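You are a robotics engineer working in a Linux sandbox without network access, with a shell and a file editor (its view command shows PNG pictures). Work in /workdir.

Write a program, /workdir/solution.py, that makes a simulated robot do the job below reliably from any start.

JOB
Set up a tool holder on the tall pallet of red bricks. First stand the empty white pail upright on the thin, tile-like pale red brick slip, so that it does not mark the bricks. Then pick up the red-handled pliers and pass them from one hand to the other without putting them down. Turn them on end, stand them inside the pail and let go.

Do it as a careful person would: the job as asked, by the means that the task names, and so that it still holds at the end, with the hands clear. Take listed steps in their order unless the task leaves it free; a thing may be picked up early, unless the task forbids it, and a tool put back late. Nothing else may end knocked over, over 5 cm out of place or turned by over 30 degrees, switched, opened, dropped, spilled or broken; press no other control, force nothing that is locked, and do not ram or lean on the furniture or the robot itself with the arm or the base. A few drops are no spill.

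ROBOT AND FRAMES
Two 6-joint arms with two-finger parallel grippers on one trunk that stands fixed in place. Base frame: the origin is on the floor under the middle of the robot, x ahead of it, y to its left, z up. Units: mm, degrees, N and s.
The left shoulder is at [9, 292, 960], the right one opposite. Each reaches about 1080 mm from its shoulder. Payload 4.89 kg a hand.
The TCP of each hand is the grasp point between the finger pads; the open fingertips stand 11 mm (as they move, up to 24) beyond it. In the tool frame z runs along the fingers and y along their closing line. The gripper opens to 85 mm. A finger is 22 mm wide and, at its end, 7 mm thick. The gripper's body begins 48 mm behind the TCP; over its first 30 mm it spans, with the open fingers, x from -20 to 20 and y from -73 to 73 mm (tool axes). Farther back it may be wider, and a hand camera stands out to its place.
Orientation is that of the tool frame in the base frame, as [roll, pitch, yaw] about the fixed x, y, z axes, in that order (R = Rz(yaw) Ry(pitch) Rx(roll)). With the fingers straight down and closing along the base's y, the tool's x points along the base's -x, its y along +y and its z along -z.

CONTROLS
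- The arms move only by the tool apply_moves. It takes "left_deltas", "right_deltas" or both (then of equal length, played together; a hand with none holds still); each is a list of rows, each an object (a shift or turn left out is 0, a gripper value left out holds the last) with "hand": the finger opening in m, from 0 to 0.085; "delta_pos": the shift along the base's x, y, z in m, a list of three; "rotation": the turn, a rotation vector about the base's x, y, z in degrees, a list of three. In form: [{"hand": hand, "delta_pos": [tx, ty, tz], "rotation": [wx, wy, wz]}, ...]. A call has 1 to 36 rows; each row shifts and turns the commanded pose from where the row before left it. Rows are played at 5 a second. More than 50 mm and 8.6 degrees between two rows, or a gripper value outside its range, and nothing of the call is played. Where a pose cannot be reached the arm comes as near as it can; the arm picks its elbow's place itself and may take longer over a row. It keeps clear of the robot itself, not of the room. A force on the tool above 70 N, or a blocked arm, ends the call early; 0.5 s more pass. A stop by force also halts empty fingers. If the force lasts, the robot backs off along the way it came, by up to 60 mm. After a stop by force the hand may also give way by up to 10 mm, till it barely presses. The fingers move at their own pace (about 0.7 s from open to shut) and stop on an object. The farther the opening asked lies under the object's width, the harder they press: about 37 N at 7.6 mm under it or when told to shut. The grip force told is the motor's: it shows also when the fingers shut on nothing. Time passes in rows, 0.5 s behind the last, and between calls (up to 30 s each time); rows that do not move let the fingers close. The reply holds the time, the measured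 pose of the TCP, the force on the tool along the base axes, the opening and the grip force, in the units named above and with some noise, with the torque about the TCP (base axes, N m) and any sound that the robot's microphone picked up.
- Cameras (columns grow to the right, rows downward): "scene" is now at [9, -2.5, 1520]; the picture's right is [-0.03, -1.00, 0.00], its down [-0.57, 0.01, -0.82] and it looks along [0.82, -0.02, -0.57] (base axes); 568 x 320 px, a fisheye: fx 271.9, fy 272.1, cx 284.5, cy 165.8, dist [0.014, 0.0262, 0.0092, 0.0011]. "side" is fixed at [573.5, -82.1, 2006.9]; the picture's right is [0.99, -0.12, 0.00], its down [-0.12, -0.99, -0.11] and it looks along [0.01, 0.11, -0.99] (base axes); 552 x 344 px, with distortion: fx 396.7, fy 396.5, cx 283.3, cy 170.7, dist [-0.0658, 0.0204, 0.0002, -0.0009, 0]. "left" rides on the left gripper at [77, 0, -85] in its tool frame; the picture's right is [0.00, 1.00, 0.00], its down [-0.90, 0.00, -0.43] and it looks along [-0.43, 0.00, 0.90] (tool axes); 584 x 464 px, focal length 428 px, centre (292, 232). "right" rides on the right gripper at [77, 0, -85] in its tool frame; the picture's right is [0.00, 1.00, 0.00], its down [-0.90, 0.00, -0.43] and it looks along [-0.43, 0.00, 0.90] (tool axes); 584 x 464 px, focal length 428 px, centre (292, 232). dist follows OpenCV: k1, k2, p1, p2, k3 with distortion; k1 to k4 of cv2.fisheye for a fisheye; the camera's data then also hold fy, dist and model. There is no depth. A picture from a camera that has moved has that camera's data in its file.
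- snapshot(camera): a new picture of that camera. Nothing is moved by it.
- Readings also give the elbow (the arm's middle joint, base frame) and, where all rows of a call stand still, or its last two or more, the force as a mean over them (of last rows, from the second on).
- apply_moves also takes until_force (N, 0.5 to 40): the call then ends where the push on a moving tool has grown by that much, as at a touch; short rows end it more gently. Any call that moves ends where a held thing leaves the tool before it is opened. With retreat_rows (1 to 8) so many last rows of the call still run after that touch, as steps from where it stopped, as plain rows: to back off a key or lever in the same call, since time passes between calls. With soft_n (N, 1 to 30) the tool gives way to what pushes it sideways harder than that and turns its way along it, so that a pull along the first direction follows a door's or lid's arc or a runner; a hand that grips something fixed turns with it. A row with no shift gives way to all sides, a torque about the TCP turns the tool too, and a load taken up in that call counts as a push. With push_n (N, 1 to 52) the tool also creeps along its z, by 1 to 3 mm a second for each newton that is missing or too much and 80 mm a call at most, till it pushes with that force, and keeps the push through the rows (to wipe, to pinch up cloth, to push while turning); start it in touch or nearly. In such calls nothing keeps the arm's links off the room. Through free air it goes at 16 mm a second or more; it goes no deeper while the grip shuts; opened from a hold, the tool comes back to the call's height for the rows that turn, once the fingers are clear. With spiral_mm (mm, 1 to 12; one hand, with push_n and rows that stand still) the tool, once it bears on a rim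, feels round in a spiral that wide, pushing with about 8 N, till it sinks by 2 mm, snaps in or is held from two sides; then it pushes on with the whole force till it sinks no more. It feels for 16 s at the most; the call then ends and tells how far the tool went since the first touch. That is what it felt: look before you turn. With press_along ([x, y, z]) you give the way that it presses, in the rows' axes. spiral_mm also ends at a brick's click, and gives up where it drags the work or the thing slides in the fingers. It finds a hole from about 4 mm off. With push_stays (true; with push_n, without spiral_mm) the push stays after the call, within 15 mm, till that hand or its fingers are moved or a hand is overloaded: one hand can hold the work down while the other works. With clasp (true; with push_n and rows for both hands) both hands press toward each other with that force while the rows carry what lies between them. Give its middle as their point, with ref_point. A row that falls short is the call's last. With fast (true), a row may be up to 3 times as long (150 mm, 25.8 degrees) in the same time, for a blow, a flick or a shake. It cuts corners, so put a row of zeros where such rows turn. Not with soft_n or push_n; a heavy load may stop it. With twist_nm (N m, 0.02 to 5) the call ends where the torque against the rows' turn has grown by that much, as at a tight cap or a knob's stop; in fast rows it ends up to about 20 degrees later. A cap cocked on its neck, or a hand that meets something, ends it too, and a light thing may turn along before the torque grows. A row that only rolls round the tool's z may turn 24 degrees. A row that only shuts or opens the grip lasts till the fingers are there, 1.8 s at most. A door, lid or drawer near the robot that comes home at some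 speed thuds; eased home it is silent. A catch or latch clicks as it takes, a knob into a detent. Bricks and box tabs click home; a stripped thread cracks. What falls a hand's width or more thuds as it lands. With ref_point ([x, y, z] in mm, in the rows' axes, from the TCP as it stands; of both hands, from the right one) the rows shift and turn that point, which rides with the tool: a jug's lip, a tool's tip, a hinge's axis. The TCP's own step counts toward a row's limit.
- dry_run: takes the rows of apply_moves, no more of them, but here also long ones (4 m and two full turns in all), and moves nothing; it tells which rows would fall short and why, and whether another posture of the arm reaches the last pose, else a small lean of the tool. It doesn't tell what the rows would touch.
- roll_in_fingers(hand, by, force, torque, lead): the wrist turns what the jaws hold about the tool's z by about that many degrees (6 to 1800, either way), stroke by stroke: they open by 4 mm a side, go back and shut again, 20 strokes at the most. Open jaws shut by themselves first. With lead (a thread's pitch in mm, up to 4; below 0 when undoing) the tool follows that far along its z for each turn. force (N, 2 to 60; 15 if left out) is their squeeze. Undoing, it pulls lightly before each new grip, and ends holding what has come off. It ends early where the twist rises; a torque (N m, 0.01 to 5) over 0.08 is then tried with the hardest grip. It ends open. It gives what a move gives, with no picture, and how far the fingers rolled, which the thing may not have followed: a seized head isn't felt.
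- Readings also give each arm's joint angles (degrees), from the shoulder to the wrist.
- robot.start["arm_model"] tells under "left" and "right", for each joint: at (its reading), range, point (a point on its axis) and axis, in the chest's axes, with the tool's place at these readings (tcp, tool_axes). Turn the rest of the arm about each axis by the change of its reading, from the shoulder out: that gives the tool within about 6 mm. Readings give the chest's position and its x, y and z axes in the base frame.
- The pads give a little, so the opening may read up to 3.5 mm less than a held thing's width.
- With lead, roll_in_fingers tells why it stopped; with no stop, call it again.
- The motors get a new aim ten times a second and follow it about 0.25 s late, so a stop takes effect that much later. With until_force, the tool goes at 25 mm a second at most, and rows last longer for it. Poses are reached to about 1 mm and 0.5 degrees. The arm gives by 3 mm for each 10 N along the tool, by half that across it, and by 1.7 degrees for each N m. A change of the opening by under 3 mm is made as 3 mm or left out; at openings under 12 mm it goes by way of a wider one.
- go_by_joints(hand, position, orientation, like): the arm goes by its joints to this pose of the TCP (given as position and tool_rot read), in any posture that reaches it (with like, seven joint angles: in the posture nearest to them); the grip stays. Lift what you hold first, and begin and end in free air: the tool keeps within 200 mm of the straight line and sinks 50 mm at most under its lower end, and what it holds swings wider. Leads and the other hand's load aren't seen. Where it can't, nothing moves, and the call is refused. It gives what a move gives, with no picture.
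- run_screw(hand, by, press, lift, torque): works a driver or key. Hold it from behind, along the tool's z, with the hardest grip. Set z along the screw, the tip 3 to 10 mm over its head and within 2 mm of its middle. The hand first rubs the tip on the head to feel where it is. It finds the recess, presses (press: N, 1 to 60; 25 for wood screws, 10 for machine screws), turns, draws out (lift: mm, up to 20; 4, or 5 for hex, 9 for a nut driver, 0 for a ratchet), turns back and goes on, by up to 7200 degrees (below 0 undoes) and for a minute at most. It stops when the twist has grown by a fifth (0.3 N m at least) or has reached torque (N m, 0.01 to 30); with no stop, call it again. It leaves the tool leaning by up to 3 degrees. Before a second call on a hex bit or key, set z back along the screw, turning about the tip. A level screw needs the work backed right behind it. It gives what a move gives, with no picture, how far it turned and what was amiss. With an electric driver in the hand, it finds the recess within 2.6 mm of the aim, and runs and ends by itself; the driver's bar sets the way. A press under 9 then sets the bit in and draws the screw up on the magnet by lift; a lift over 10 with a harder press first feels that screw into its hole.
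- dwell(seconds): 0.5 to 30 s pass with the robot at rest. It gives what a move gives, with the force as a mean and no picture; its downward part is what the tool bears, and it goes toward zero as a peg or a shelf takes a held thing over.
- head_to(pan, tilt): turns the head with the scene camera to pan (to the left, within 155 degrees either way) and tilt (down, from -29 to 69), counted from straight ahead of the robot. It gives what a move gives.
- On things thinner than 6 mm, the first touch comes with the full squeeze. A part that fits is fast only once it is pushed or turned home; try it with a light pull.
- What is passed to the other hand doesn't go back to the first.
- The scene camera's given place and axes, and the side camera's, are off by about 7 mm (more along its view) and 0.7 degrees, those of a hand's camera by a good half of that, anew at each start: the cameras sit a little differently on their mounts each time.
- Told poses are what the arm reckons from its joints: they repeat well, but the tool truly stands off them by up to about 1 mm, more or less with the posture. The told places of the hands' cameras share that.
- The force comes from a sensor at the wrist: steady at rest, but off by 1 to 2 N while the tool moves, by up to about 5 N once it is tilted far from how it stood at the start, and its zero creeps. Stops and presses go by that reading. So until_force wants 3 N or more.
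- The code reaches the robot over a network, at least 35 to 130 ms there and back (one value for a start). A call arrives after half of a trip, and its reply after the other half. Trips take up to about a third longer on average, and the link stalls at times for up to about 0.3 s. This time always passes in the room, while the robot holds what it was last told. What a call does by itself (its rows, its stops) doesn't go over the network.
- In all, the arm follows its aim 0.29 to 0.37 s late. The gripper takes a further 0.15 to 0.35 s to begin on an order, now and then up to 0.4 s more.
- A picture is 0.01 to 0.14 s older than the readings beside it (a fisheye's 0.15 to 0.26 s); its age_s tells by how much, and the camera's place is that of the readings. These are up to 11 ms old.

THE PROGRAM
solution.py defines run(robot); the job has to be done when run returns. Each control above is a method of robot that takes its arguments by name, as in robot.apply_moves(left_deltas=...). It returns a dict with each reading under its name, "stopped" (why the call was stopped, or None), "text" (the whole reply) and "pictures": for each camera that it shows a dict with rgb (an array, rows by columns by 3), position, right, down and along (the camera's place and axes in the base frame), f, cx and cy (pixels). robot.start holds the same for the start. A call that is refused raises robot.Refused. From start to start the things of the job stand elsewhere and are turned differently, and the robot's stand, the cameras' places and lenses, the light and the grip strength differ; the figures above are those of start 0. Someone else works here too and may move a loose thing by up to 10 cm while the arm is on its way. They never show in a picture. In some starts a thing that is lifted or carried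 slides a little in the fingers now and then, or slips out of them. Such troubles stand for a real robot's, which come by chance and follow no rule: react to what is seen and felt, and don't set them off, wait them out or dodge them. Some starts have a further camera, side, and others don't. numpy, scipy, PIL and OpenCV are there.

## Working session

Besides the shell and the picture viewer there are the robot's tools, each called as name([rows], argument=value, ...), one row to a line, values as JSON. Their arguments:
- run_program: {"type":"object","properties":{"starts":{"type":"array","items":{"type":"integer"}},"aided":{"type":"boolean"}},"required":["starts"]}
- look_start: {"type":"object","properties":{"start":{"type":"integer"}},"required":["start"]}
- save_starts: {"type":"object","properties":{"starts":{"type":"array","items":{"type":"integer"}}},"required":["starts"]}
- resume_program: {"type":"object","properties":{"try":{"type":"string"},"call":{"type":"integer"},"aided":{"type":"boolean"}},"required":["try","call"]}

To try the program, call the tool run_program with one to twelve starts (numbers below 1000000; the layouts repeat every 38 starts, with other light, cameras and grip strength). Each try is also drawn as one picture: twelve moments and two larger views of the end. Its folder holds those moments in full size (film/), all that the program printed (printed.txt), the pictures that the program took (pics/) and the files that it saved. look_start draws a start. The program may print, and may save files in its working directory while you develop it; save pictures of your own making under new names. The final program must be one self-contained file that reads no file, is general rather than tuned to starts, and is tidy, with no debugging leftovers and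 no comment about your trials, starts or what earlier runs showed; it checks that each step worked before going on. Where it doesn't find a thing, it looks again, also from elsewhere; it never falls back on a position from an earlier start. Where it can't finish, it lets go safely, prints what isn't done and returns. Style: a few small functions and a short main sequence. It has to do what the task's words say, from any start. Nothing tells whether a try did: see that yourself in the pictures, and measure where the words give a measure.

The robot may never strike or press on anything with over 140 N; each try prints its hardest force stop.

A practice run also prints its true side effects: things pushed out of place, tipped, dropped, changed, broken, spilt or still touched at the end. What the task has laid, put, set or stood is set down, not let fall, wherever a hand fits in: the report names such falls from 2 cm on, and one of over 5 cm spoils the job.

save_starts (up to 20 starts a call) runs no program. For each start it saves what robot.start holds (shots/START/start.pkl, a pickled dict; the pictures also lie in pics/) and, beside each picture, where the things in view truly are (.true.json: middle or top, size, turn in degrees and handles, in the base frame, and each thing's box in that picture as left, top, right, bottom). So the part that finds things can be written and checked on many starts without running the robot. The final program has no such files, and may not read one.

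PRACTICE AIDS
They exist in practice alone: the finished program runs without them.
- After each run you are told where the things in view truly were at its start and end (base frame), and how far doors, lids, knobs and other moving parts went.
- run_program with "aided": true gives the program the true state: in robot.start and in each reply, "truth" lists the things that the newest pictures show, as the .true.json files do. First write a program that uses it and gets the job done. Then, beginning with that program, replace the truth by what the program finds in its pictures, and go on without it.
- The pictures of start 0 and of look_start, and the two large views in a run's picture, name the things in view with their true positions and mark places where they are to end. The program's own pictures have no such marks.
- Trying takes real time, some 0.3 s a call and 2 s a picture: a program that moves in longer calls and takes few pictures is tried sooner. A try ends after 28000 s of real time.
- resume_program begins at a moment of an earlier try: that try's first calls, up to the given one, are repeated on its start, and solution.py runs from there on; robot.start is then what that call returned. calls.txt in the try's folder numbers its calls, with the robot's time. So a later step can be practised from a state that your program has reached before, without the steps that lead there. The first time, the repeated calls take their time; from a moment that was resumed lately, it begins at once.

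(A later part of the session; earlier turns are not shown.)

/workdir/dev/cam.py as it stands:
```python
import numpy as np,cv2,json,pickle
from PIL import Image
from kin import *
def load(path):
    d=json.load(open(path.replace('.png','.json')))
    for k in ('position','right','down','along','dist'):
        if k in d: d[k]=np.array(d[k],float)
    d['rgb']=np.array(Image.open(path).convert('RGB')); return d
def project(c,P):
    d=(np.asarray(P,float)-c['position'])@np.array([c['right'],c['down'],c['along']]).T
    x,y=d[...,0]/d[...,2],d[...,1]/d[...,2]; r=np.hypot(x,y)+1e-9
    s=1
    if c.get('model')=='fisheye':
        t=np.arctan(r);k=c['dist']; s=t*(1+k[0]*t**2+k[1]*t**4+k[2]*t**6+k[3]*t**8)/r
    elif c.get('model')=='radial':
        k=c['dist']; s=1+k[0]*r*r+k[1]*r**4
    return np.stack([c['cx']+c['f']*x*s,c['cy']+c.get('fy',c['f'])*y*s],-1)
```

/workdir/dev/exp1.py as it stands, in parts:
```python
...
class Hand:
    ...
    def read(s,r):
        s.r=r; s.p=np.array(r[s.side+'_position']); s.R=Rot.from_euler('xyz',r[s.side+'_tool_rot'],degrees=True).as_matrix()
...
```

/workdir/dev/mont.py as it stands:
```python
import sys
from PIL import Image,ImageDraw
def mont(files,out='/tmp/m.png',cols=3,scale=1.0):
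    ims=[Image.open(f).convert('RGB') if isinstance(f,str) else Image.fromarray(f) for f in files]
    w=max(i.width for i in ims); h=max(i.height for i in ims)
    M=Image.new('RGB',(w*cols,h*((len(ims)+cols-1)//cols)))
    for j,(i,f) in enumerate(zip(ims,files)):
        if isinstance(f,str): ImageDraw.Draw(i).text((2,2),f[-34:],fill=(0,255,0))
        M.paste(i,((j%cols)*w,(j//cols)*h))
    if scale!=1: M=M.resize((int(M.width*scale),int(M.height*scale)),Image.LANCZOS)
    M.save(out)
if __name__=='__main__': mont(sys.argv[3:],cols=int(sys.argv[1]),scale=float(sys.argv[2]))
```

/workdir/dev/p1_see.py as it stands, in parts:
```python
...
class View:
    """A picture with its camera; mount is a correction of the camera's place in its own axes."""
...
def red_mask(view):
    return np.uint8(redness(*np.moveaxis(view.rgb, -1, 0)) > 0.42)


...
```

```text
truly, at the start (base frame, mm): gravel pail middle [476.0, 182.0, 1005.0], turned -86.0 degrees; brick slip middle [678.0, -111.0, 1066.0], turned 150.0 degrees; pliers middle [899.0, 0.0, 1065.0], turned 89.0 degrees; gravel pail top [476.0, 182.0, 949.0], turned -86.0 degrees; facing brick middle [669.0, -280.0, 1085.0], turned -180.0 degrees; facing brick middle [670.0, -153.0, 1001.0], turned 179.0 degrees; facing brick middle [670.0, -219.0, 1001.0], turned 179.0 degrees; facing brick middle [675.0, -87.0, 1001.0], turned 178.0 degrees; facing brick middle [666.0, -286.0, 1001.0], turned 178.0 degrees; facing brick middle [673.0, -21.0, 1000.0], turned 179.0 degrees
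truly, at the end (base frame, mm): gravel pail middle [680.0, -112.0, 1135.0], turned -133.0 degrees; brick slip middle [678.0, -111.0, 1066.0], turned 150.0 degrees; pliers middle [648.0, -143.0, 1163.0], turned 45.0 degrees; gravel pail top [680.0, -112.0, 1079.0], turned -133.0 degrees; facing brick middle [669.0, -280.0, 1085.0], turned -180.0 degrees; facing brick middle [666.0, -417.0, 1001.0], turned 178.0 degrees; facing brick middle [665.0, -351.0, 1000.0], turned 178.0 degrees; facing brick middle [661.0, -483.0, 1001.0], turned 178.0 degrees
h88.5 dip-0.1 tz0.1 | err [ 0.5 -0.4 -0.8] true yaw 89.0 tilt 1 misfit 0.51 (0.1s)
  [ 78.3 #38] left 6  p [892.0, 7.2, 1073.3] w 80.3 F [1.5, -0.2, 2.7] stopped in row 6 (left hand): the force on the tool changed by as much as was asked; the commanded pose now li 
  [ 81.5 #40] left 1 0.0 p [892.0, 7.1, 1078.4] w 49.1 F [1.4, 0.3, 1.2]  
  [ 83.1 #42] fit_pliers [ 892.    -0.3 1109.6] h88.7 dip-1.6 tz1.6 | err [ 0.6 -0.4  0.6] true yaw 89.0 tilt 1 misfit 0.33 (0.1s)
[ 83.1 #42] > pass_pliers
  [ 83.1 #42] plan_pass [ 550.     0.  1115.9] z[0.0, 0.0, 1.0] x[0.5, 0.87, 0.0] grip [-68.   0.   0.] z[0.97, 0.0, -0.26] x[0.26, 0.0, 0.97] (0.4s)
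  [ 90.4 #44] fit_pliers [ 549.5   -0.4 1116.2] h59.7 dip-0.3 tz0.4 | err [ 0.1 -0.2  1.2] true yaw 60.0 tilt 1 misfit 0.34 (0.1s)
  [ 93.0 #46] right 1 0.08 p [379.5, -399.9, 1329.6] w 80.3 F [-0.5, -0.2, -0.1]  
  [ 98.6 #49] fit_pliers [ 550.4    0.3 1115.6] h60.3 dip0.2 tz0.6 | err [ 0.  -0.5  0.6] true yaw 60.0 tilt 1 misfit 0.44 (0.2s)
  [102.7 #51] right 9  p [516.8, -59.1, 1115.6] w 80.3 F [-0.5, 1.9, -0.1]  
  [105.1 #52] right 1 0.0 p [516.7, -59.1, 1115.6] w 55.1 F [-0.9, 1.8, 0.6]  
  [106.7 #53] left 1 0.08 p [554.4, 7.2, 1128.6] w 80.3 F [0.9, -0.1, 2.3]  
[111.7 #55] > stand_pliers
  [111.7 #56] fit_pliers [ 550.2   -0.1 1115.1] h60.4 dip0.8 tz0.8 | err [-0.2 -0.9  1.1] true yaw 60.0 tilt 1 misfit 0.38 (0.1s)
  [111.7 #56] plan_standing 32 (0.0s)
  [122.8 #59] fit_pliers [ 659.8 -147.5 1308.5] h61.0 dip75.9 tz104.1 | err [ 6.8 -4.5  0.5] true yaw 62.0 tilt 104 misfit 0.48 (0.1s)
  [122.8 #59] find_pail [ 680.6 -112.6 1195.3] h0.0 dip-0.0 tz0.0 | err [ 0.6 -0.6  0.3] true yaw -133.0 tilt 0  (0.1s)
  [126.2 #62] fit_pliers [ 661.1 -146.8 1208. ] h59.5 dip75.0 tz105.0 | err [ 7.1 -3.8  1. ] true yaw 60.0 tilt 104 misfit 0.58 (0.1s)
  [129.9 #64] right 9  p [652.6, -162.8, 1230.7] w 55.1 F [-0.7, 0.8, -2.0] stopped in row 8 (right hand): the force on the tool changed by as much as was asked; the commanded pose now l 
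  [131.3 #65] right 1 0.085 p [652.7, -162.9, 1230.8] w 85.3 F [-0.7, 0.5, -0.4]  
[132.9 #66] > check_pail
  [134.3 #68] find_pail [ 680.8 -113.1 1195.5] h0.0 dip-0.0 tz0.0 | err [ 0.8 -1.1  0.5] true yaw -133.0 tilt 0  (0.1s)
  [134.3 #68] fit_slip [ 679.8 -111.4 1073.9] h150.6 dip-0.0 tz0.0 | err [ 1.8 -0.4 -1.1] true yaw 150.0 tilt 0  (0.0s)
END 377s real {'pail': ([680.0, -112.0, 1135.0], -133.0, 0), 'slip': ([678.0, -111.0, 1066.0], 150.0, 0), 'pliers': ([648.0, -143.0, 1163.0], 45.0, 104)}

start 8: the program ran to its end; ended at 135 s after 69 calls; force stops 0; side effects: none; picture: runs/005_start8/film.png
truly, at the start (base frame, mm): gravel pail middle [660.0, 105.0, 1005.0], turned 158.0 degrees; brick slip middle [671.0, -201.0, 1066.0], turned 148.0 degrees; pliers middle [895.0, -100.0, 1065.0], turned 86.0 degrees; gravel pail top [660.0, 105.0, 949.0], turned 158.0 degrees; facing brick middle [676.0, -46.0, 1000.0], turned 176.0 degrees; facing brick middle [654.0, -371.0, 1085.0], turned 178.0 degrees
truly, at the end (base frame, mm): gravel pail middle [671.0, -202.0, 1135.0], turned 112.0 degrees; brick slip middle [671.0, -201.0, 1066.0], turned 148.0 degrees; pliers middle [640.0, -235.0, 1162.0], turned 40.0 degrees; gravel pail top [671.0, -202.0, 1079.0], turned 112.0 degrees; facing brick middle [654.0, -371.0, 1085.0], turned 178.0 degrees; facing brick middle [647.0, -441.0, 1000.0], turned 176.0 degrees; facing brick middle [651.0, -376.0, 1001.0], turned 176.0 degrees; facing brick middle [646.0, -507.0, 1001.0], turned 176.0 degrees; facing brick middle [658.0, -310.0, 1001.0], turned 176.0 degrees
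 h86.3 dip-0.1 tz0.1 | err [ 0.8  1.3 -0.3] true yaw 86.0 tilt 1 misfit 0.75 (0.1s)
  [ 76.8 #38] left 6  p [887.0, -91.3, 1073.2] w 80.6 F [1.5, -1.0, 0.5] stopped in row 6 (left hand): the force on the tool changed by as much as was asked; the commanded pose now li 
  [ 79.8 #40] left 1 0.0 p [886.8, -90.8, 1079.2] w 50.2 F [0.9, 1.3, 1.9]  
  [ 81.3 #42] fit_pliers [ 887.6 -101.2 1108.8] h89.5 dip-1.6 tz1.7 | err [ 0.2 -0.3 -0.2] true yaw 89.0 tilt 2 misfit 0.41 (0.3s)
[ 81.3 #42] > pass_pliers
  [ 81.3 #42] plan_pass [ 550.    0. 1115.] z[0.0, 0.0, 1.0] x[0.5, 0.87, 0.0] grip [-68.   0.   0.] z[0.97, 0.0, -0.26] x[0.26, 0.0, 0.97] (1.8s)
  [ 88.3 #44] fit_pliers [ 549.1   -2.6 1111.8] h63.5 dip-0.2 tz1.0 | err [-0.1 -1.  -0.2] true yaw 63.0 tilt 8 misfit 0.46 (0.2s)
  [ 90.7 #46] right 1 0.08 p [380.7, -400.4, 1329.7] w 80.6 F [0.6, 0.0, 0.1]  
  [ 97.2 #49] fit_pliers [ 549.5    0.1 1114.3] h60.0 dip-1.2 tz2.3 | err [ 0.1 -0.7 -1.7] true yaw 60.0 tilt 7 misfit 0.62 (0.2s)
  [101.4 #51] right 9  p [515.7, -58.9, 1112.9] w 80.6 F [0.4, -3.3, -4.2]  
  [103.5 #52] right 1 0.0 p [515.5, -58.3, 1112.6] w 54.7 F [-0.6, -2.2, -3.5]  
  [105.0 #53] left 1 0.08 p [555.8, 11.1, 1132.2] w 80.2 F [0.7, -1.9, 0.2]  
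[109.9 #55] > stand_pliers
  [109.9 #56] fit_pliers [ 549.9    0.2 1113.7] h60.1 dip0.0 tz3.2 | err [ 0.5 -0.6 -1.3] true yaw 60.0 tilt 7 misfit 0.49 (0.1s)
  [109.9 #56] plan_standing 32 (0.0s)
  [120.8 #59] fit_pliers [ 649.  -235.9 1307.8] h61.9 dip76.1 tz103.9 | err [ 7.  -1.9 -0.2] true yaw 62.0 tilt 104 misfit 0.44 (0.1s)
  [120.8 #59] find_pail [ 671.3 -200.6 1194.5] h0.0 dip-0.0 tz0.0 | err [ 0.3  1.4 -0.5] true yaw 112.0 tilt 0  (0.1s)
  [124.1 #62] fit_pliers [ 651.  -234.8 1207.9] h58.5 dip75.2 tz104.8 | err [ 7.  -1.8  0.9] true yaw 59.0 tilt 104 misfit 0.46 (0.1s)
  [127.8 #64] right 9  p [643.3, -249.6, 1230.5] w 54.7 F [0.5, -1.3, -3.6] stopped in row 8 (right hand): the force on the tool changed by as much as was asked; the commanded pose now l 
  [129.3 #65] right 1 0.085 p [643.3, -249.6, 1230.5] w 84.7 F [0.7, -1.0, -1.6]  
[130.8 #66] > check_pail
  [132.1 #68] find_pail [ 670.  -201.4 1195.8] h0.0 dip-0.0 tz0.0 | err [-1.   0.6  0.8] true yaw 112.0 tilt 0  (0.1s)
  [132.1 #68] fit_slip [ 670.2 -200.  1073.1] h148.0 dip-0.0 tz0.0 | err [-0.8  1.  -1.9] true yaw 148.0 tilt 0  (0.0s)
END 372s real {'pail': ([671.0, -202.0, 1135.0], 112.0, 0), 'slip': ([671.0, -201.0, 1066.0], 148.0, 0), 'pliers': ([640.0, -235.0, 1162.0], 40.0, 105)}

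start 9: the program ran to its end; ended at 134 s after 69 calls; force stops 0; side effects: none; picture: runs/005_start9/film.png
truly, at the start (base frame, mm): gravel pail middle [461.0, 129.0, 1005.0], turned -80.0 degrees; brick slip middle [651.0, -161.0, 1066.0], turned 148.0 degrees; pliers middle [876.0, -60.0, 1065.0], turned 86.0 degrees; gravel pail top [461.0, 129.0, 949.0], turned -80.0 degrees; facing brick middle [635.0, -330.0, 1085.0], turned 178.0 degrees; facing brick middle [641.0, -203.0, 1001.0], turned 176.0 degrees; facing brick middle [649.0, -137.0, 1001.0], turned 176.0 degrees; facing brick middle [639.0, -269.0, 1001.0], turned 176.0 degrees; facing brick middle [649.0, -71.0, 1000.0], turned 176.0 degrees; facing brick middle [631.0, -335.0, 1001.0], turned 176.0 degrees; facing brick middle [658.0, -5.0, 1000.0], turned 176.0 degrees
truly, at the end (base frame, mm): gravel pail middle [653.0, -162.0, 1135.0], turned -125.0 degrees; brick slip middle [651.0, -161.0, 1066.0], turned 148.0 degrees; pliers middle [623.0, -197.0, 1163.0], turned 55.0 degrees; gravel pail top [653.0, -163.0, 1079.0], turned -125.0 degrees; facing brick middle [635.0, -330.0, 1085.0], turned 178.0 degrees; facing brick middle [628.0, -400.0, 1000.0], turned 176.0 degrees; facing brick middle [626.0, -467.0, 1001.0], turned 176.0 degrees; facing brick middle [631.0, -335.0, 1001.0], turned 176.0 degrees; facing brick middle [618.0, -532.0, 1001.0], turned 176.0 degrees; facing brick middle [639.0, -269.0, 1001.0], turned 176.0 degrees
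ip-0.1 tz0.1 | err [0.6 0.2 0.2] true yaw 86.0 tilt 1 misfit 0.49 (0.1s)
  [ 76.8 #38] left 6  p [869.9, -52.4, 1074.2] w 80.3 F [-0.8, 1.3, -0.7] stopped in row 6 (left hand): the force on the tool changed by as much as was asked; the commanded pose now li 
  [ 80.9 #40] left 1 0.0 p [869.7, -52.5, 1079.3] w 49.7 F [-1.5, 0.9, -1.6]  
  [ 82.4 #42] fit_pliers [ 869.6  -59.4 1110.2] h86.1 dip-0.9 tz0.9 | err [0.2 0.1 1.2] true yaw 86.0 tilt 1 misfit 0.32 (0.1s)
[ 82.4 #42] > pass_pliers
  [ 82.4 #42] plan_pass [ 600.    50.  1114.6] z[0.32, 0.56, 0.77] x[0.38, 0.66, -0.64] grip [-68.   0.   0.] z[0.97, 0.0, -0.26] x[0.26, 0.0, 0.97] (0.5s)
  [ 90.2 #44] fit_pliers [ 600.2   49.9 1115.1] h59.7 dip39.5 tz39.5 | err [-6.8  3.9  1.1] true yaw 60.0 tilt 40 misfit 0.41 (0.1s)
  [ 92.5 #46] right 1 0.08 p [380.3, -400.2, 1330.3] w 80.3 F [-0.3, -0.5, 0.1]  
  [ 96.9 #49] fit_pliers [ 599.2   49.7 1114.3] h59.9 dip39.9 tz39.9 | err [-6.8  3.7  1.3] true yaw 60.0 tilt 40 misfit 0.50 (0.2s)
  [100.8 #51] right 9  p [572.9, 4.7, 1157.2] w 80.3 F [-0.6, 0.6, 1.2]  
  [103.0 #52] right 1 0.0 p [573.3, 4.5, 1157.2] w 55.1 F [-0.9, 0.6, 1.8]  
  [104.4 #53] left 1 0.08 p [607.0, 62.4, 1119.9] w 80.9 F [-2.8, 0.7, 0.6]  
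[109.7 #55] > stand_pliers
  [109.7 #56] fit_pliers [ 598.7   50.1 1113.9] h60.4 dip40.7 tz40.7 | err [-7.3  4.1  0.9] true yaw 60.0 tilt 40 misfit 0.37 (0.1s)
  [109.7 #56] plan_standing 32 (0.0s)
  [119.6 #59] fit_pliers [ 631.4 -198.6 1310.2] h59.7 dip76.7 tz103.3 | err [ 6.4 -4.6  0.2] true yaw 60.0 tilt 103 misfit 0.42 (0.1s)
  [119.6 #59] find_pail [ 654.2 -163.2 1194.8] h0.0 dip-0.0 tz0.0 | err [ 1.2 -1.2 -0.2] true yaw -125.0 tilt 0  (0.1s)
  [123.1 #62] fit_pliers [ 634.2 -197.5 1209.3] h60.4 dip74.8 tz105.2 | err [ 7.2 -3.5  0.3] true yaw 61.0 tilt 104 misfit 0.59 (0.1s)
  [126.8 #64] right 9  p [624.9, -211.7, 1230.5] w 55.1 F [0.4, -0.6, 1.1] stopped in row 9 (right hand): the force on the tool changed by as much as was asked; the commanded pose now l 
  [128.1 #65] right 1 0.085 p [625.0, -211.7, 1230.6] w 85.3 F [0.0, 0.3, 0.9]  
[129.7 #66] > check_pail
  [131.0 #68] find_pail [ 653.2 -163.2 1195.6] h0.0 dip-0.0 tz0.0 | err [ 0.2 -1.2  0.6] true yaw -125.0 tilt 0  (0.1s)
  [131.0 #68] fit_slip [ 652.  -161.1 1072.7] h148.2 dip-0.0 tz0.0 | err [ 1.  -0.1 -2.3] true yaw 148.0 tilt 0  (0.0s)
END 339s real {'pail': ([653.0, -162.0, 1135.0], -125.0, 0), 'slip': ([651.0, -161.0, 1066.0], 148.0, 0), 'pliers': ([623.0, -197.0, 1163.0], 55.0, 106)}

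start 10: the program ran to its end; ended at 125 s after 67 calls; force stops 0; side effects: none; picture: runs/005_start10/film.png
truly, at the start (base frame, mm): gravel pail middle [610.0, 27.0, 1005.0], turned 63.0 degrees; brick slip middle [838.0, -182.0, 1066.0], turned -166.0 degrees; pliers middle [923.0, 49.0, 1065.0], turned 132.0 degrees; gravel pail top [610.0, 27.0, 949.0], turned 63.0 degrees
truly, at the end (base frame, mm): gravel pail middle [840.0, -183.0, 1135.0], turned 63.0 degrees; brick slip middle [838.0, -182.0, 1066.0], turned -166.0 degrees; pliers middle [794.0, -180.0, 1163.0], turned -7.0 degrees; gravel pail top [840.0, -183.0, 1079.0], turned 63.0 degrees
5.2, 1205.4] w 80.5 F [-0.7, 1.2, 0.0]  
  [ 72.5 #35] fit_pliers [ 915.6   45.1 1066.2] h132.1 dip-0.2 tz0.2 | err [-1.7  1.1  1.2] true yaw 132.0 tilt 1 misfit 0.54 (0.1s)
  [ 75.8 #37] left 6  p [915.5, 45.9, 1074.0] w 80.5 F [0.6, -0.2, -0.5]  
  [ 78.7 #39] left 1 0.0 p [913.7, 45.6, 1080.2] w 49.5 F [-3.1, -0.3, 8.4]  
  [ 80.2 #41] fit_pliers [ 917.8   43.3 1105.1] h132.4 dip-2.1 tz2.1 | err [-1.5  0.4  1.1] true yaw 132.0 tilt 1 misfit 0.48 (0.1s)
[ 80.2 #41] > pass_pliers
  [ 80.2 #41] plan_pass [ 650.  -100.  1115.5] z[0.0, 0.34, 0.94] x[0.0, 0.94, -0.34] grip [-68.   0.   0.] z[0.97, 0.0, -0.26] x[0.26, 0.0, 0.97] (0.3s)
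  [ 85.5 #43] fit_pliers [ 650.2 -100.  1114.1] h90.5 dip19.9 tz19.9 | err [-0.2  1.   0.1] true yaw 90.0 tilt 21 misfit 0.31 (0.1s)
  [ 87.9 #45] right 1 0.08 p [380.6, -399.9, 1330.6] w 80.0 F [-0.1, -0.1, 0.3]  
  [ 91.6 #48] fit_pliers [ 649.1 -100.4 1115.9] h89.7 dip20.5 tz20.5 | err [-0.3  0.5 -0.1] true yaw 89.0 tilt 21 misfit 0.78 (0.2s)
  [ 95.4 #50] right 10  p [649.2, -164.1, 1139.5] w 80.0 F [-0.1, 1.9, -1.9]  
  [ 97.5 #51] right 1 0.0 p [649.3, -164.2, 1139.6] w 55.2 F [0.5, 1.7, -1.8]  
  [ 98.8 #52] left 1 0.08 p [649.4, -91.5, 1128.7] w 80.0 F [2.2, -0.7, -1.2]  
[104.1 #54] > stand_pliers
  [104.1 #55] fit_pliers [ 648.9 -100.9 1115.9] h90.1 dip21.8 tz21.8 | err [-0.5 -0.   0.9] true yaw 89.0 tilt 21 misfit 0.92 (0.1s)
  [104.1 #55] plan_standing 26 (0.0s)
  [110.8 #57] fit_pliers [ 800.5 -192.3 1309.4] h17.2 dip75.8 tz104.2 | err [ 2.5 -7.3 -0.6] true yaw 19.0 tilt 104 misfit 0.43 (0.1s)
  [110.8 #57] find_pail [ 840.4 -184.2 1194.2] h0.0 dip-0.0 tz0.0 | err [ 0.4 -1.2 -0.8] true yaw 63.0 tilt 0  (0.1s)
  [114.1 #60] fit_pliers [ 801.4 -195.  1209.6] h15.2 dip74.9 tz105.1 | err [ 2.4 -8.   0.6] true yaw 16.0 tilt 103 misfit 0.54 (0.1s)
  [117.6 #62] right 9  p [786.1, -198.4, 1230.6] w 55.2 F [0.1, -1.5, -3.8] stopped in row 9 (right hand): the force on the tool changed by as much as was asked; the commanded pose now l 
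  [118.9 #63] right 1 0.085 p [786.0, -198.4, 1230.8] w 85.2 F [0.3, -1.4, -1.4]  
[120.3 #64] > check_pail
  [122.5 #66] find_pail [ 838.2 -183.9 1193.9] h0.0 dip-0.0 tz0.0 | err [-1.8 -0.9 -1.1] true yaw 63.0 tilt 0  (0.1s)
  [122.5 #66] fit_slip [ 836.6 -184.  1073.5] h14.2 dip-0.0 tz0.0 | err [-1.4 -2.  -1.5] true yaw -166.0 tilt 0  (0.0s)
END 351s real {'pail': ([840.0, -183.0, 1135.0], 63.0, 0), 'slip': ([838.0, -182.0, 1066.0], -166.0, 0), 'pliers': ([794.0, -180.0, 1163.0], -7.0, 103)}

start 11: the program ran to its end; ended at 132 s after 73 calls; force stops 0; side effects: none; picture: runs/005_start11/film.png
truly, at the start (base frame, mm): gravel pail middle [493.0, 131.0, 1005.0], turned 37.0 degrees; brick slip middle [677.0, -138.0, 1066.0], turned 153.0 degrees; pliers middle [892.0, -18.0, 1065.0], turned 91.0 degrees; gravel pail top [493.0, 131.0, 949.0], turned 37.0 degrees; facing brick middle [675.0, -308.0, 1085.0], turned -177.0 degrees; facing brick middle [672.0, -115.0, 1001.0], turned -179.0 degrees; facing brick middle [670.0, -181.0, 1001.0], turned -179.0 degrees; facing brick middle [667.0, -49.0, 1000.0], turned -179.0 degrees; facing brick middle [673.0, -247.0, 1001.0], turned -179.0 degrees; facing brick middle [670.0, 18.0, 1000.0], turned -179.0 degrees; facing brick middle [672.0, -313.0, 1001.0], turned -179.0 degrees
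truly, at the end (base frame, mm): gravel pail middle [677.0, -139.0, 1135.0], turned -10.0 degrees; brick slip middle [677.0, -138.0, 1066.0], turned 153.0 degrees; pliers middle [646.0, -169.0, 1162.0], turned 22.0 degrees; gravel pail top [677.0, -140.0, 1079.0], turned -10.0 degrees; facing brick middle [675.0, -308.0, 1085.0], turned -177.0 degrees; facing brick middle [673.0, -378.0, 1000.0], turned -179.0 degrees; facing brick middle [678.0, -445.0, 1001.0], turned -179.0 degrees; facing brick middle [672.0, -313.0, 1001.0], turned -179.0 degrees
 pass_pliers the pliers do not show in the hand
the pliers do not show in the hand
[ 84.0 #44] > recover
[ 84.0 #44] > check_pail
  [ 87.4 #46] find_pail [ 675.9 -138.2 1194.6] h0.0 dip-0.0 tz0.0 | err [-1.1  0.8 -0.4] true yaw -10.0 tilt 0  (0.1s)
  [ 87.4 #46] fit_slip [ 675.6 -135.9 1071.5] h152.9 dip-0.0 tz0.0 | err [-1.4  2.1 -3.5] true yaw 153.0 tilt 0  (0.0s)
[ 87.4 #46] > pass_pliers
  [ 87.4 #46] plan_pass [ 600.     0.  1213.4] z[0.17, 0.3, 0.94] x[0.47, 0.81, -0.34] grip [-68.   0.   0.] z[0.97, 0.0, -0.26] x[0.26, 0.0, 0.97] (0.5s)
  [ 88.9 #48] fit_pliers None misfit inf (0.1s)
  [ 88.9 #48] fit_pliers None misfit inf (0.1s)
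  [ 88.9 #48] fit_pliers [ 599.9    0.3 1214.2] h59.9 dip19.3 tz19.3 | err [0.5 1.5 2.2] true yaw 60.0 tilt 21 misfit 0.77 (0.1s)
  [ 91.5 #50] right 1 0.08 p [586.5, -178.6, 1360.7] w 80.4 F [0.1, 0.3, -0.7]  
  [ 96.6 #53] fit_pliers [ 599.1   -1.6 1211.6] h59.8 dip21.3 tz21.3 | err [-0.3  0.6  0.6] true yaw 60.0 tilt 22 misfit 1.45 (0.2s)
  [100.3 #55] right 9  p [567.1, -56.5, 1235.7] w 80.4 F [-1.2, -0.5, -2.4]  
  [102.4 #56] right 1 0.0 p [567.1, -56.7, 1235.9] w 55.3 F [-1.2, -0.8, -2.0]  
  [103.9 #57] left 1 0.08 p [607.6, 11.0, 1219.3] w 80.0 F [1.0, 1.2, -1.0]  
[108.9 #59] > stand_pliers
  [108.9 #60] fit_pliers [ 598.4   -1.5 1211.3] h59.8 dip22.0 tz22.0 | err [-1.   0.7  0.3] true yaw 60.0 tilt 22 misfit 1.02 (0.1s)
  [108.9 #60] plan_standing 32 (0.0s)
  [118.2 #63] fit_pliers [ 655.9 -171.1 1309.1] h60.7 dip73.4 tz106.6 | err [ 5.9 -3.1  0.1] true yaw 60.0 tilt 106 misfit 0.45 (0.1s)
  [118.2 #63] find_pail [ 675.6 -138.  1194.3] h0.0 dip-0.0 tz0.0 | err [-1.4  1.  -0.7] true yaw -10.0 tilt 0  (0.1s)
  [121.4 #66] fit_pliers [ 655.6 -172.8 1208.2] h59.7 dip75.0 tz105.0 | err [ 6.6 -2.8  0.2] true yaw 59.0 tilt 104 misfit 0.50 (0.1s)
  [124.8 #68] right 9  p [648.0, -185.4, 1231.3] w 55.3 F [0.0, 0.3, -3.2] stopped in row 8 (right hand): the force on the tool changed by as much as was asked; the commanded pose now l 
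  [126.1 #69] right 1 0.085 p [648.1, -185.4, 1231.3] w 85.1 F [0.5, 0.2, -0.8]  
[127.6 #70] > check_pail
  [128.8 #72] find_pail [ 675.7 -138.6 1194.5] h0.0 dip-0.0 tz0.0 | err [-1.3  0.4 -0.5] true yaw -10.0 tilt 0  (0.1s)
  [128.8 #72] fit_slip [ 675.  -135.9 1071.5] h153.0 dip-0.0 tz0.0 | err [-2.   2.1 -3.5] true yaw 153.0 tilt 0  (0.0s)
END 345s real {'pail': ([677.0, -139.0, 1135.0], -10.0, 0), 'slip': ([677.0, -138.0, 1066.0], 153.0, 0), 'pliers': ([646.0, -169.0, 1162.0], 22.0, 103)}

start 12: the program ran to its end; ended at 130 s after 69 calls; force stops 0; side effects: none; picture: runs/005_start12/film.png
truly, at the start (base frame, mm): gravel pail middle [433.0, 124.0, 1005.0], turned -91.0 degrees; brick slip middle [650.0, -112.0, 1066.0], turned 151.0 degrees; pliers middle [869.0, 1.0, 1065.0], turned 89.0 degrees; gravel pail top [433.0, 124.0, 949.0], turned -91.0 degrees; facing brick middle [648.0, 44.0, 1000.0], turned 179.0 degrees; facing brick middle [642.0, -282.0, 1085.0], turned -179.0 degrees; facing brick middle [643.0, -23.0, 1000.0], turned 179.0 degrees; facing brick middle [641.0, -155.0, 1001.0], turned 179.0 degrees; facing brick middle [646.0, -88.0, 1001.0], turned 179.0 degrees; facing brick middle [642.0, -220.0, 1001.0], turned 179.0 degrees; facing brick middle [639.0, -287.0, 1001.0], turned 179.0 degrees
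truly, at the end (base frame, mm): gravel pail middle [651.0, -111.0, 1135.0], turned -138.0 degrees; brick slip middle [650.0, -112.0, 1066.0], turned 151.0 degrees; pliers middle [619.0, -143.0, 1163.0], turned 52.0 degrees; gravel pail top [651.0, -111.0, 1079.0], turned -138.0 degrees; facing brick middle [642.0, -282.0, 1085.0], turned -179.0 degrees; facing brick middle [640.0, -419.0, 1001.0], turned 179.0 degrees; facing brick middle [638.0, -352.0, 1000.0], turned 179.0 degrees; facing brick middle [636.0, -484.0, 1001.0], turned 179.0 degrees; facing brick middle [639.0, -287.0, 1001.0], turned 179.0 degrees; facing brick middle [637.0, -551.0, 1001.0], turned 179.0 degrees
9.2 dip-0.1 tz0.1 | err [ 1.   0.2 -0.6] true yaw 89.0 tilt 1 misfit 0.49 (0.1s)
  [ 75.6 #38] left 6  p [862.2, 5.7, 1073.2] w 80.5 F [5.0, 1.9, 2.5] stopped in row 6 (left hand): the force on the tool changed by as much as was asked; the commanded pose now li 
  [ 78.5 #40] left 1 0.0 p [862.2, 5.7, 1079.1] w 49.7 F [4.3, 1.8, 0.9]  
  [ 80.0 #42] fit_pliers [ 862.6    0.5 1109.5] h89.3 dip-1.7 tz1.7 | err [0.2 0.4 0.5] true yaw 89.0 tilt 1 misfit 0.37 (0.4s)
[ 80.0 #42] > pass_pliers
  [ 80.0 #42] plan_pass [ 600.  100. 1115.] z[0.32, 0.56, 0.77] x[0.38, 0.66, -0.64] grip [-68.   0.   0.] z[0.97, 0.0, -0.26] x[0.26, 0.0, 0.97] (1.1s)
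  [ 87.6 #44] fit_pliers [ 600.3  100.6 1115.5] h60.2 dip39.5 tz39.5 | err [-5.7  4.6  0.5] true yaw 60.0 tilt 41 misfit 0.37 (0.1s)
  [ 89.9 #46] right 1 0.08 p [381.1, -399.9, 1328.9] w 80.5 F [0.0, -0.5, -0.1]  
  [ 94.3 #49] fit_pliers [ 599.4   98.8 1114.3] h59.8 dip40.7 tz40.7 | err [-5.6  3.8 -0.7] true yaw 59.0 tilt 41 misfit 0.58 (0.2s)
  [ 98.2 #51] right 9  p [573.9, 54.3, 1158.9] w 80.5 F [0.0, -0.8, 0.4]  
  [100.3 #52] right 1 0.0 p [573.8, 54.4, 1159.3] w 55.1 F [-2.1, -0.8, 0.4]  
  [101.5 #53] left 1 0.08 p [606.2, 111.4, 1121.8] w 80.7 F [5.4, 5.1, 0.4]  
[106.9 #55] > stand_pliers
  [106.9 #56] fit_pliers [ 599.9   98.7 1114.1] h59.4 dip41.6 tz41.6 | err [-6.1  3.7  1.1] true yaw 60.0 tilt 41 misfit 0.36 (0.1s)
  [106.9 #56] plan_standing 32 (0.0s)
  [116.7 #59] fit_pliers [ 630.9 -144.  1310.2] h59.8 dip75.7 tz104.3 | err [ 6.9 -4.   0.2] true yaw 59.0 tilt 104 misfit 0.43 (0.1s)
  [116.7 #59] find_pail [ 650.7 -109.9 1195.2] h0.0 dip-0.0 tz0.0 | err [-0.3  1.1  0.2] true yaw -138.0 tilt 0  (0.1s)
  [119.9 #62] fit_pliers [ 629.8 -145.5 1209.4] h60.1 dip76.0 tz104.0 | err [ 6.8 -4.5  0.4] true yaw 60.0 tilt 103 misfit 0.53 (0.1s)
  [123.5 #64] right 9  p [622.3, -159.0, 1231.1] w 55.1 F [0.6, 0.0, -2.5] stopped in row 8 (right hand): the force on the tool changed by as much as was asked; the commanded pose now l 
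  [124.7 #65] right 1 0.085 p [622.5, -159.9, 1231.0] w 85.3 F [0.8, 0.0, 0.0]  
[126.2 #66] > check_pail
  [127.4 #68] find_pail [ 649.6 -111.  1195.8] h0.0 dip-0.0 tz0.0 | err [-1.4 -0.   0.8] true yaw -138.0 tilt 0  (0.1s)
  [127.4 #68] fit_slip [ 648.7 -110.3 1073. ] h151.1 dip-0.0 tz0.0 | err [-1.3  1.7 -2. ] true yaw 151.0 tilt 0  (0.0s)
END 361s real {'pail': ([651.0, -111.0, 1135.0], -138.0, 0), 'slip': ([650.0, -112.0, 1066.0], 151.0, 0), 'pliers': ([619.0, -143.0, 1163.0], 52.0, 105)}
```

```bash
cd /workdir; for i in 1 2 3 4 5 6 7 8 9 10 11 12; do echo "== $i"; grep -E "TROUBLE|None|sound|plan_pail|find_slip|find_pliers| 1 0.0 " runs/005_start$i/printed.txt | grep -v "fit_pliers None" | sed -E 's/ h[-0-9.]+ dip[-0-9.]+ tz[0-9.]+//; s/true yaw.*//; s/^ +//' | cut -c1-110 | head -9; done | head -120
```

```text
== 1
[  7.4 #6] find_slip [ 626.4 -117.8 1087.5] | err [-8.6 -0.8 12.5] 
[ 10.6 #8] find_slip [ 634.4 -117.3 1072.6] | err [-0.6 -0.3 -2.4] 
[ 18.2 #12] plan_pail right [-63.5 -17.  -23. ] z[0.1, 0.03, -0.99] x[0.26, -0.97, 0.0] (0.2s)
[ 36.0 #19] right 1 0.0 p [571.1, 135.4, 1042.8] w 2.9 F [0.0, 0.2, 0.9]  
[ 53.0 #30] find_pliers None  (0.6s)
[ 53.0 #30] find_pliers None  (0.5s)
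[ 59.4 #32] find_pliers [ 838.9    9.6 1067.3] | err [ 0.5 -1.   2.3] 
[ 77.4 #40] left 1 0.0 p [838.5, 11.9, 1080.4] w 49.7 F [-0.6, 3.0, 12.7]  
[ 94.0 #52] right 1 0.0 p [799.4, -165.9, 1187.5] w 55.2 F [-1.2, 2.2, -1.6]  
== 2
[  7.5 #6] find_slip [ 638.3 -218.  1079. ] | err [0.3 9.  4. ] 
[ 10.7 #8] find_slip [ 639.5 -227.2 1073.5] | err [ 1.5 -0.2 -1.5] 
[ 19.1 #12] plan_pail right [-63.5 -17.  -23. ] z[0.1, 0.03, -0.99] x[0.26, -0.97, 0.0] (0.6s)
[ 38.5 #19] right 1 0.0 p [601.5, 50.8, 1041.9] w 3.6 F [-0.5, 0.4, -0.2]  
[ 56.3 #30] find_pliers None  (0.7s)
[ 56.3 #30] find_pliers None  (1.1s)
[ 61.4 #32] find_pliers [ 858.2 -130.1 1067.6] | err [-0.3  0.2  2.6] 
[ 79.3 #40] left 1 0.0 p [857.2, -122.3, 1078.2] w 49.7 F [-1.4, -0.1, -0.2]  
[100.7 #52] right 1 0.0 p [516.6, -59.1, 1115.7] w 55.1 F [1.3, -1.7, -2.3]  
== 3
[  8.2 #6] find_slip [ 674.3 -138.1 1083.9] | err [-18.7  -7.1   8.9] 
[ 11.8 #8] find_slip [ 693.4 -131.  1073.9] | err [ 0.4 -0.  -1.1] 
[ 20.0 #12] plan_pail right [ 17.  -63.5 -23. ] z[-0.03, 0.1, -0.99] x[-0.97, -0.26, 0.0] (0.5s)
[ 37.6 #19] right 1 0.0 p [482.9, 9.4, 1042.4] w 5.6 F [0.7, 0.0, 1.0]  
[ 55.2 #30] find_pliers None  (0.5s)
[ 55.2 #30] find_pliers None  (0.5s)
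[ 61.2 #32] find_pliers [ 890.     3.1 1069.1] | err [-0.4 -1.2  4.1] 
[ 81.1 #40] left 1 0.0 p [890.3, 8.8, 1079.1] w 49.6 F [0.8, -0.2, 2.8]  
[102.7 #52] right 1 0.0 p [498.9, -264.7, 1139.1] w 55.2 F [-0.6, -1.5, 2.7]  
== 4
[  7.5 #6] find_slip [ 619.  -180.6 1082.3] | err [-6.   0.4  7.3] 
[ 10.7 #8] find_slip [ 627.6 -180.3 1074.1] | err [ 2.6  0.7 -0.9] 
[ 18.3 #12] plan_pail right [ 32.9 -56.9 -23. ] z[-0.05, 0.09, -0.99] x[-0.87, -0.5, 0.0] (0.5s)
[ 36.2 #19] right 1 0.0 p [453.7, 57.4, 1042.6] w 5.0 F [0.5, 0.1, -0.3]  
[ 54.2 #30] find_pliers None  (0.4s)
[ 54.2 #30] find_pliers None  (0.4s)
[ 59.5 #32] find_pliers [ 839.1  -71.8 1068.2] | err [-0.3  0.9  3.2] 
[ 76.4 #40] left 1 0.0 p [839.4, -66.4, 1079.0] w 49.3 F [-8.9, 6.0, 14.7]  
[ 98.2 #52] right 1 0.0 p [466.7, -55.7, 1137.7] w 55.1 F [3.6, -1.2, -2.0]  
== 5
[  7.3 #6] find_slip [ 648.3 -153.6 1086. ] | err [-15.7   6.4  11. ] 
[ 11.0 #8] find_slip [ 663.7 -160.6 1071.8] | err [-0.3 -0.6 -3.2] 
[ 18.9 #12] plan_pail right [-56.9 -32.9 -23. ] z[0.09, 0.05, -0.99] x[0.5, -0.87, 0.0] (0.3s)
[ 36.5 #19] right 1 0.0 p [462.1, 107.1, 1042.0] w 4.4 F [0.1, 0.2, 0.3]  
[ 54.0 #30] find_pliers None  (0.4s)
[ 54.0 #30] find_pliers None  (0.6s)
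[ 59.9 #32] find_pliers [ 885.   -66.4 1066.5] | err [0.5 0.8 1.5] 
[ 77.7 #40] left 1 0.0 p [883.4, -59.0, 1078.5] w 51.1 F [-1.3, -3.9, 1.9]  
[ 97.6 #52] right 1 0.0 p [567.8, 45.4, 1137.0] w 55.1 F [0.3, 0.8, 1.1]  
== 6
[  8.2 #6] find_slip [ 638.3 -144.  1081.9] | err [0.3 7.  6.9] 
[ 12.0 #8] find_slip [ 637.4 -150.6 1073. ] | err [-0.6  0.4 -2. ] 
[ 20.1 #12] plan_pail right [ 17.  -63.5 -23. ] z[-0.03, 0.1, -0.99] x[-0.97, -0.26, 0.0] (0.5s)
[ 39.1 #19] right 1 0.0 p [453.3, 56.9, 1042.8] w 4.1 F [0.0, 0.3, 0.0]  
[ 56.8 #30] find_pliers None  (0.6s)
[ 56.8 #30] find_pliers None  (0.9s)
[ 63.1 #32] find_pliers [ 847.4  -35.9 1069.2] | err [-1.   0.1  4.2] 
[ 80.9 #40] left 1 0.0 p [847.8, -31.0, 1081.2] w 49.2 F [1.6, 1.6, 2.4]  
[100.7 #52] right 1 0.0 p [568.2, -54.6, 1238.9] w 55.1 F [-0.9, -2.0, -2.9]  
== 7
[  8.0 #6] find_slip [ 673.3 -118.2 1070. ] | err [-4.7 -7.2 -5. ] 
[ 11.8 #8] find_slip [ 679.5 -110.8 1073.9] | err [ 1.5  0.2 -1.1] 
[ 19.8 #12] plan_pail right [ 17.  -63.5 -23. ] z[-0.03, 0.1, -0.99] x[-0.97, -0.26, 0.0] (0.6s)
[ 38.6 #19] right 1 0.0 p [494.0, 117.2, 1043.1] w 2.9 F [-1.1, -0.1, 0.6]  
[ 57.1 #30] find_pliers None  (0.3s)
[ 57.1 #30] find_pliers None  (0.4s)
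[ 63.1 #32] find_pliers [ 890.9   -0.5 1068.8] | err [-0.5 -0.7  3.8] 
[ 81.5 #40] left 1 0.0 p [892.0, 7.1, 1078.4] w 49.1 F [1.4, 0.3, 1.2]  
[105.1 #52] right 1 0.0 p [516.7, -59.1, 1115.6] w 55.1 F [-0.9, 1.8, 0.6]  
== 8
[  8.3 #6] find_slip [ 659.4 -212.2 1086.2] | err [-11.6 -11.2  11.2] 
[ 11.6 #8] find_slip [ 671.7 -199.3 1073. ] | err [ 0.7  1.7 -2. ] 
[ 19.8 #12] plan_pail right [-63.5 -17.  -23. ] z[0.1, 0.03, -0.99] x[0.26, -0.97, 0.0] (1.3s)
[ 39.1 #19] right 1 0.0 p [596.0, 88.8, 1043.2] w 2.7 F [0.4, 0.5, 0.0]  
[ 56.1 #30] find_pliers None  (0.3s)
[ 56.1 #30] find_pliers None  (0.3s)
[ 61.7 #32] find_pliers [ 886.4  -99.1 1067.7] | err [-1.   0.3  2.7] 
[ 79.8 #40] left 1 0.0 p [886.8, -90.8, 1079.2] w 50.2 F [0.9, 1.3, 1.9]  
[103.5 #52] right 1 0.0 p [515.5, -58.3, 1112.6] w 54.7 F [-0.6, -2.2, -3.5]  
== 9
[  8.0 #6] find_slip [ 640.2 -154.2 1096.8] | err [-10.8   6.8  21.8] 
[ 11.5 #8] find_slip [ 651.9 -160.9 1072.6] | err [ 0.9  0.1 -2.4] 
[ 18.8 #12] plan_pail right [ 17.  -63.5 -23. ] z[-0.03, 0.1, -0.99] x[-0.97, -0.26, 0.0] (0.4s)
[ 36.4 #19] right 1 0.0 p [476.9, 64.3, 1042.3] w 5.2 F [-0.2, 0.5, 0.5]  
[ 54.4 #30] find_pliers None  (0.5s)
[ 54.4 #30] find_pliers None  (0.5s)
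[ 60.5 #32] find_pliers [ 868.4  -60.2 1069.1] | err [ 0.  -0.7  4.1] 
[ 80.9 #40] left 1 0.0 p [869.7, -52.5, 1079.3] w 49.7 F [-1.5, 0.9, -1.6]  
[103.0 #52] right 1 0.0 p [573.3, 4.5, 1157.2] w 55.1 F [-0.9, 0.6, 1.8]  
== 10
[  7.7 #6] find_slip [ 815.6 -169.8 1083. ] | err [-22.4  12.2   8. ] 
[ 11.9 #8] find_slip [ 839.5 -181.3 1073.5] | err [ 1.5  0.7 -1.5] 
[ 21.0 #12] plan_pail right [-63.5 -17.  -23. ] z[0.1, 0.03, -0.99] x[0.26, -0.97, 0.0] (0.6s)
[ 38.8 #19] right 1 0.0 p [546.4, 10.7, 1043.5] w 5.2 F [0.4, -0.2, 0.1]  
[ 56.8 #30] find_pliers None  (0.5s)
[ 56.8 #30] find_pliers None  (0.6s)
[ 62.6 #32] find_pliers [ 914.4   43.4 1065. ] | err [-2.9 -0.6  0. ] 
[ 78.7 #39] left 1 0.0 p [913.7, 45.6, 1080.2] w 49.5 F [-3.1, -0.3, 8.4]  
[ 97.5 #51] right 1 0.0 p [649.3, -164.2, 1139.6] w 55.2 F [0.5, 1.7, -1.8]  
== 11
[  7.5 #6] find_slip [ 668.3 -125.7 1088.1] | err [-8.7 12.3 13.1] 
[ 11.4 #8] find_slip [ 675.3 -137.1 1071.4] | err [-1.7  0.9 -3.6] 
[ 19.5 #12] plan_pail right [ -0.  -65.7 -23. ] z[0.0, 0.1, -0.99] x[-1.0, 0.0, 0.0] (0.5s)
[ 37.6 #19] right 1 0.0 p [491.9, 65.9, 1042.4] w 5.5 F [0.4, 0.4, -0.5]  
[ 54.4 #30] find_pliers None  (0.6s)
[ 54.4 #30] find_pliers None  (0.6s)
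[ 60.5 #32] find_pliers [ 883.8  -17.  1067.4] | err [-0.6  1.2  2.4] 
[ 76.5 #39] left 1 0.0 p [883.4, -8.3, 1077.6] w 49.2 F [-1.7, 1.3, 5.4]  
[ 84.0 #43] !! TROUBLE in pass_pliers the pliers do not show in the hand
== 12
[  7.7 #6] find_slip [ 638.1 -105.7 1090.8] | err [-11.9   6.3  15.8] 
[ 11.4 #8] find_slip [ 649.  -110.1 1073. ] | err [-1.   1.9 -2. ] 
[ 19.4 #12] plan_pail right [ 32.9 -56.9 -23. ] z[-0.05, 0.09, -0.99] x[-0.87, -0.5, 0.0] (0.8s)
[ 37.1 #19] right 1 0.0 p [466.1, 66.8, 1043.9] w 4.9 F [0.6, -0.5, 0.2]  
[ 54.7 #30] find_pliers None  (0.5s)
[ 54.7 #30] find_pliers None  (0.5s)
[ 60.8 #32] find_pliers [ 861.1   -0.8 1068.9] | err [-0.3 -1.9  3.9] 
[ 78.5 #40] left 1 0.0 p [862.2, 5.7, 1079.1] w 49.7 F [4.3, 1.8, 0.9]  
[100.3 #52] right 1 0.0 p [573.8, 54.4, 1159.3] w 55.1 F [-2.1, -0.8, 0.4]  
```

```bash
cd /workdir; ls runs/005_start11/pics | grep png | tr '\n' ' '; ls runs/005_start4/pics | grep png | tr '\n' ' '; sed -n 1,200p runs/005_start11/calls.txt | sed -n 40,56p | cut -c1-200
```

```text
000_left.png 000_right.png 000_scene.png 000_side.png 006_scene.png 007_scene.png 009_right.png 012_scene.png 014_left.png 020_right.png 028_right.png 035_right.png 038_scene.png 041_left.png 045_left.png 052_left.png 055_left.png 056_scene.png 058_right.png 060_left.png 066_left.png 067_right.png 076_right.png 080_right.png 083_right.png 090_right.png 000_left.png 000_right.png 000_scene.png 000_side.png 006_scene.png 007_scene.png 009_right.png 012_scene.png 014_left.png 020_right.png 028_right.png 035_right.png 038_scene.png 041_right.png 046_left.png 054_left.png 057_left.png 062_left.png 063_right.png 072_right.png 076_right.png 079_right.png 087_right.png 40 78.0 s apply_moves
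41 78.0 s snapshot
42 84.0 s apply_moves
43 84.0 s snapshot
44 84.6 s snapshot
45 87.4 s apply_moves
46 87.4 s snapshot
47 88.9 s apply_moves
48 89.0 s snapshot
49 90.2 s apply_moves
50 91.5 s apply_moves
51 96.6 s apply_moves
52 96.7 s snapshot
53 96.7 s snapshot
54 97.8 s apply_moves
55 100.3 s apply_moves
56 102.4 s apply_moves
```

```bash
cd /workdir; P=runs/005_start11/pics; python3 dev/mont.py 3 0.8 $P/055_left.png $P/067_right.png runs/005_start4/pics/072_right.png runs/005_start8/pics/05[0-9]_left.png runs/005_start8/pics/07[0-2]_right.png; python3 - <<'EOF'
import sys; sys.path.insert(0,'/workdir/dev')
exec(open('/workdir/dev/p0_head.py').read()+open('/workdir/dev/p1_see.py').read())
from cam import load
from mont import mont
fs=['005_start11/pics/055_left','005_start11/pics/067_right','005_start4/pics/072_right']
ims=[]
for f in fs: ims.append(load('/workdir/runs/'+f+'.png')['rgb'])
for f in fs: ims.append(np.dstack([red_mask(View(load('/workdir/runs/'+f+'.png')))*255]*3))
import glob
ims+= [load(f)['rgb'] for f in sorted(glob.glob('/workdir/runs/005_start8/pics/05?_left.png')+glob.glob('/workdir/runs/005_start8/pics/0[67]?_right.png'))[:3]]
mont(ims,cols=3,scale=0.8)
EOF
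```

```text
Traceback (most recent call last):
  File "/workdir/dev/mont.py", line 12, in <module>
    if __name__=='__main__': mont(sys.argv[3:],cols=int(sys.argv[1]),scale=float(sys.argv[2]))
                             ~~~~^^^^^^^^^^^^^^^^^^^^^^^^^^^^^^^^^^^^^^^^^^^^^^^^^^^^^^^^^^^^^
  File "/workdir/dev/mont.py", line 4, in mont
    ims=[Image.open(f).convert('RGB') if isinstance(f,str) else Image.fromarray(f) for f in files]
         ~~~~~~~~~~^^^
FileNotFoundError: [Errno 2] No such file or directory: 'runs/005_start8/pics/07[0-2]_right.png'
```

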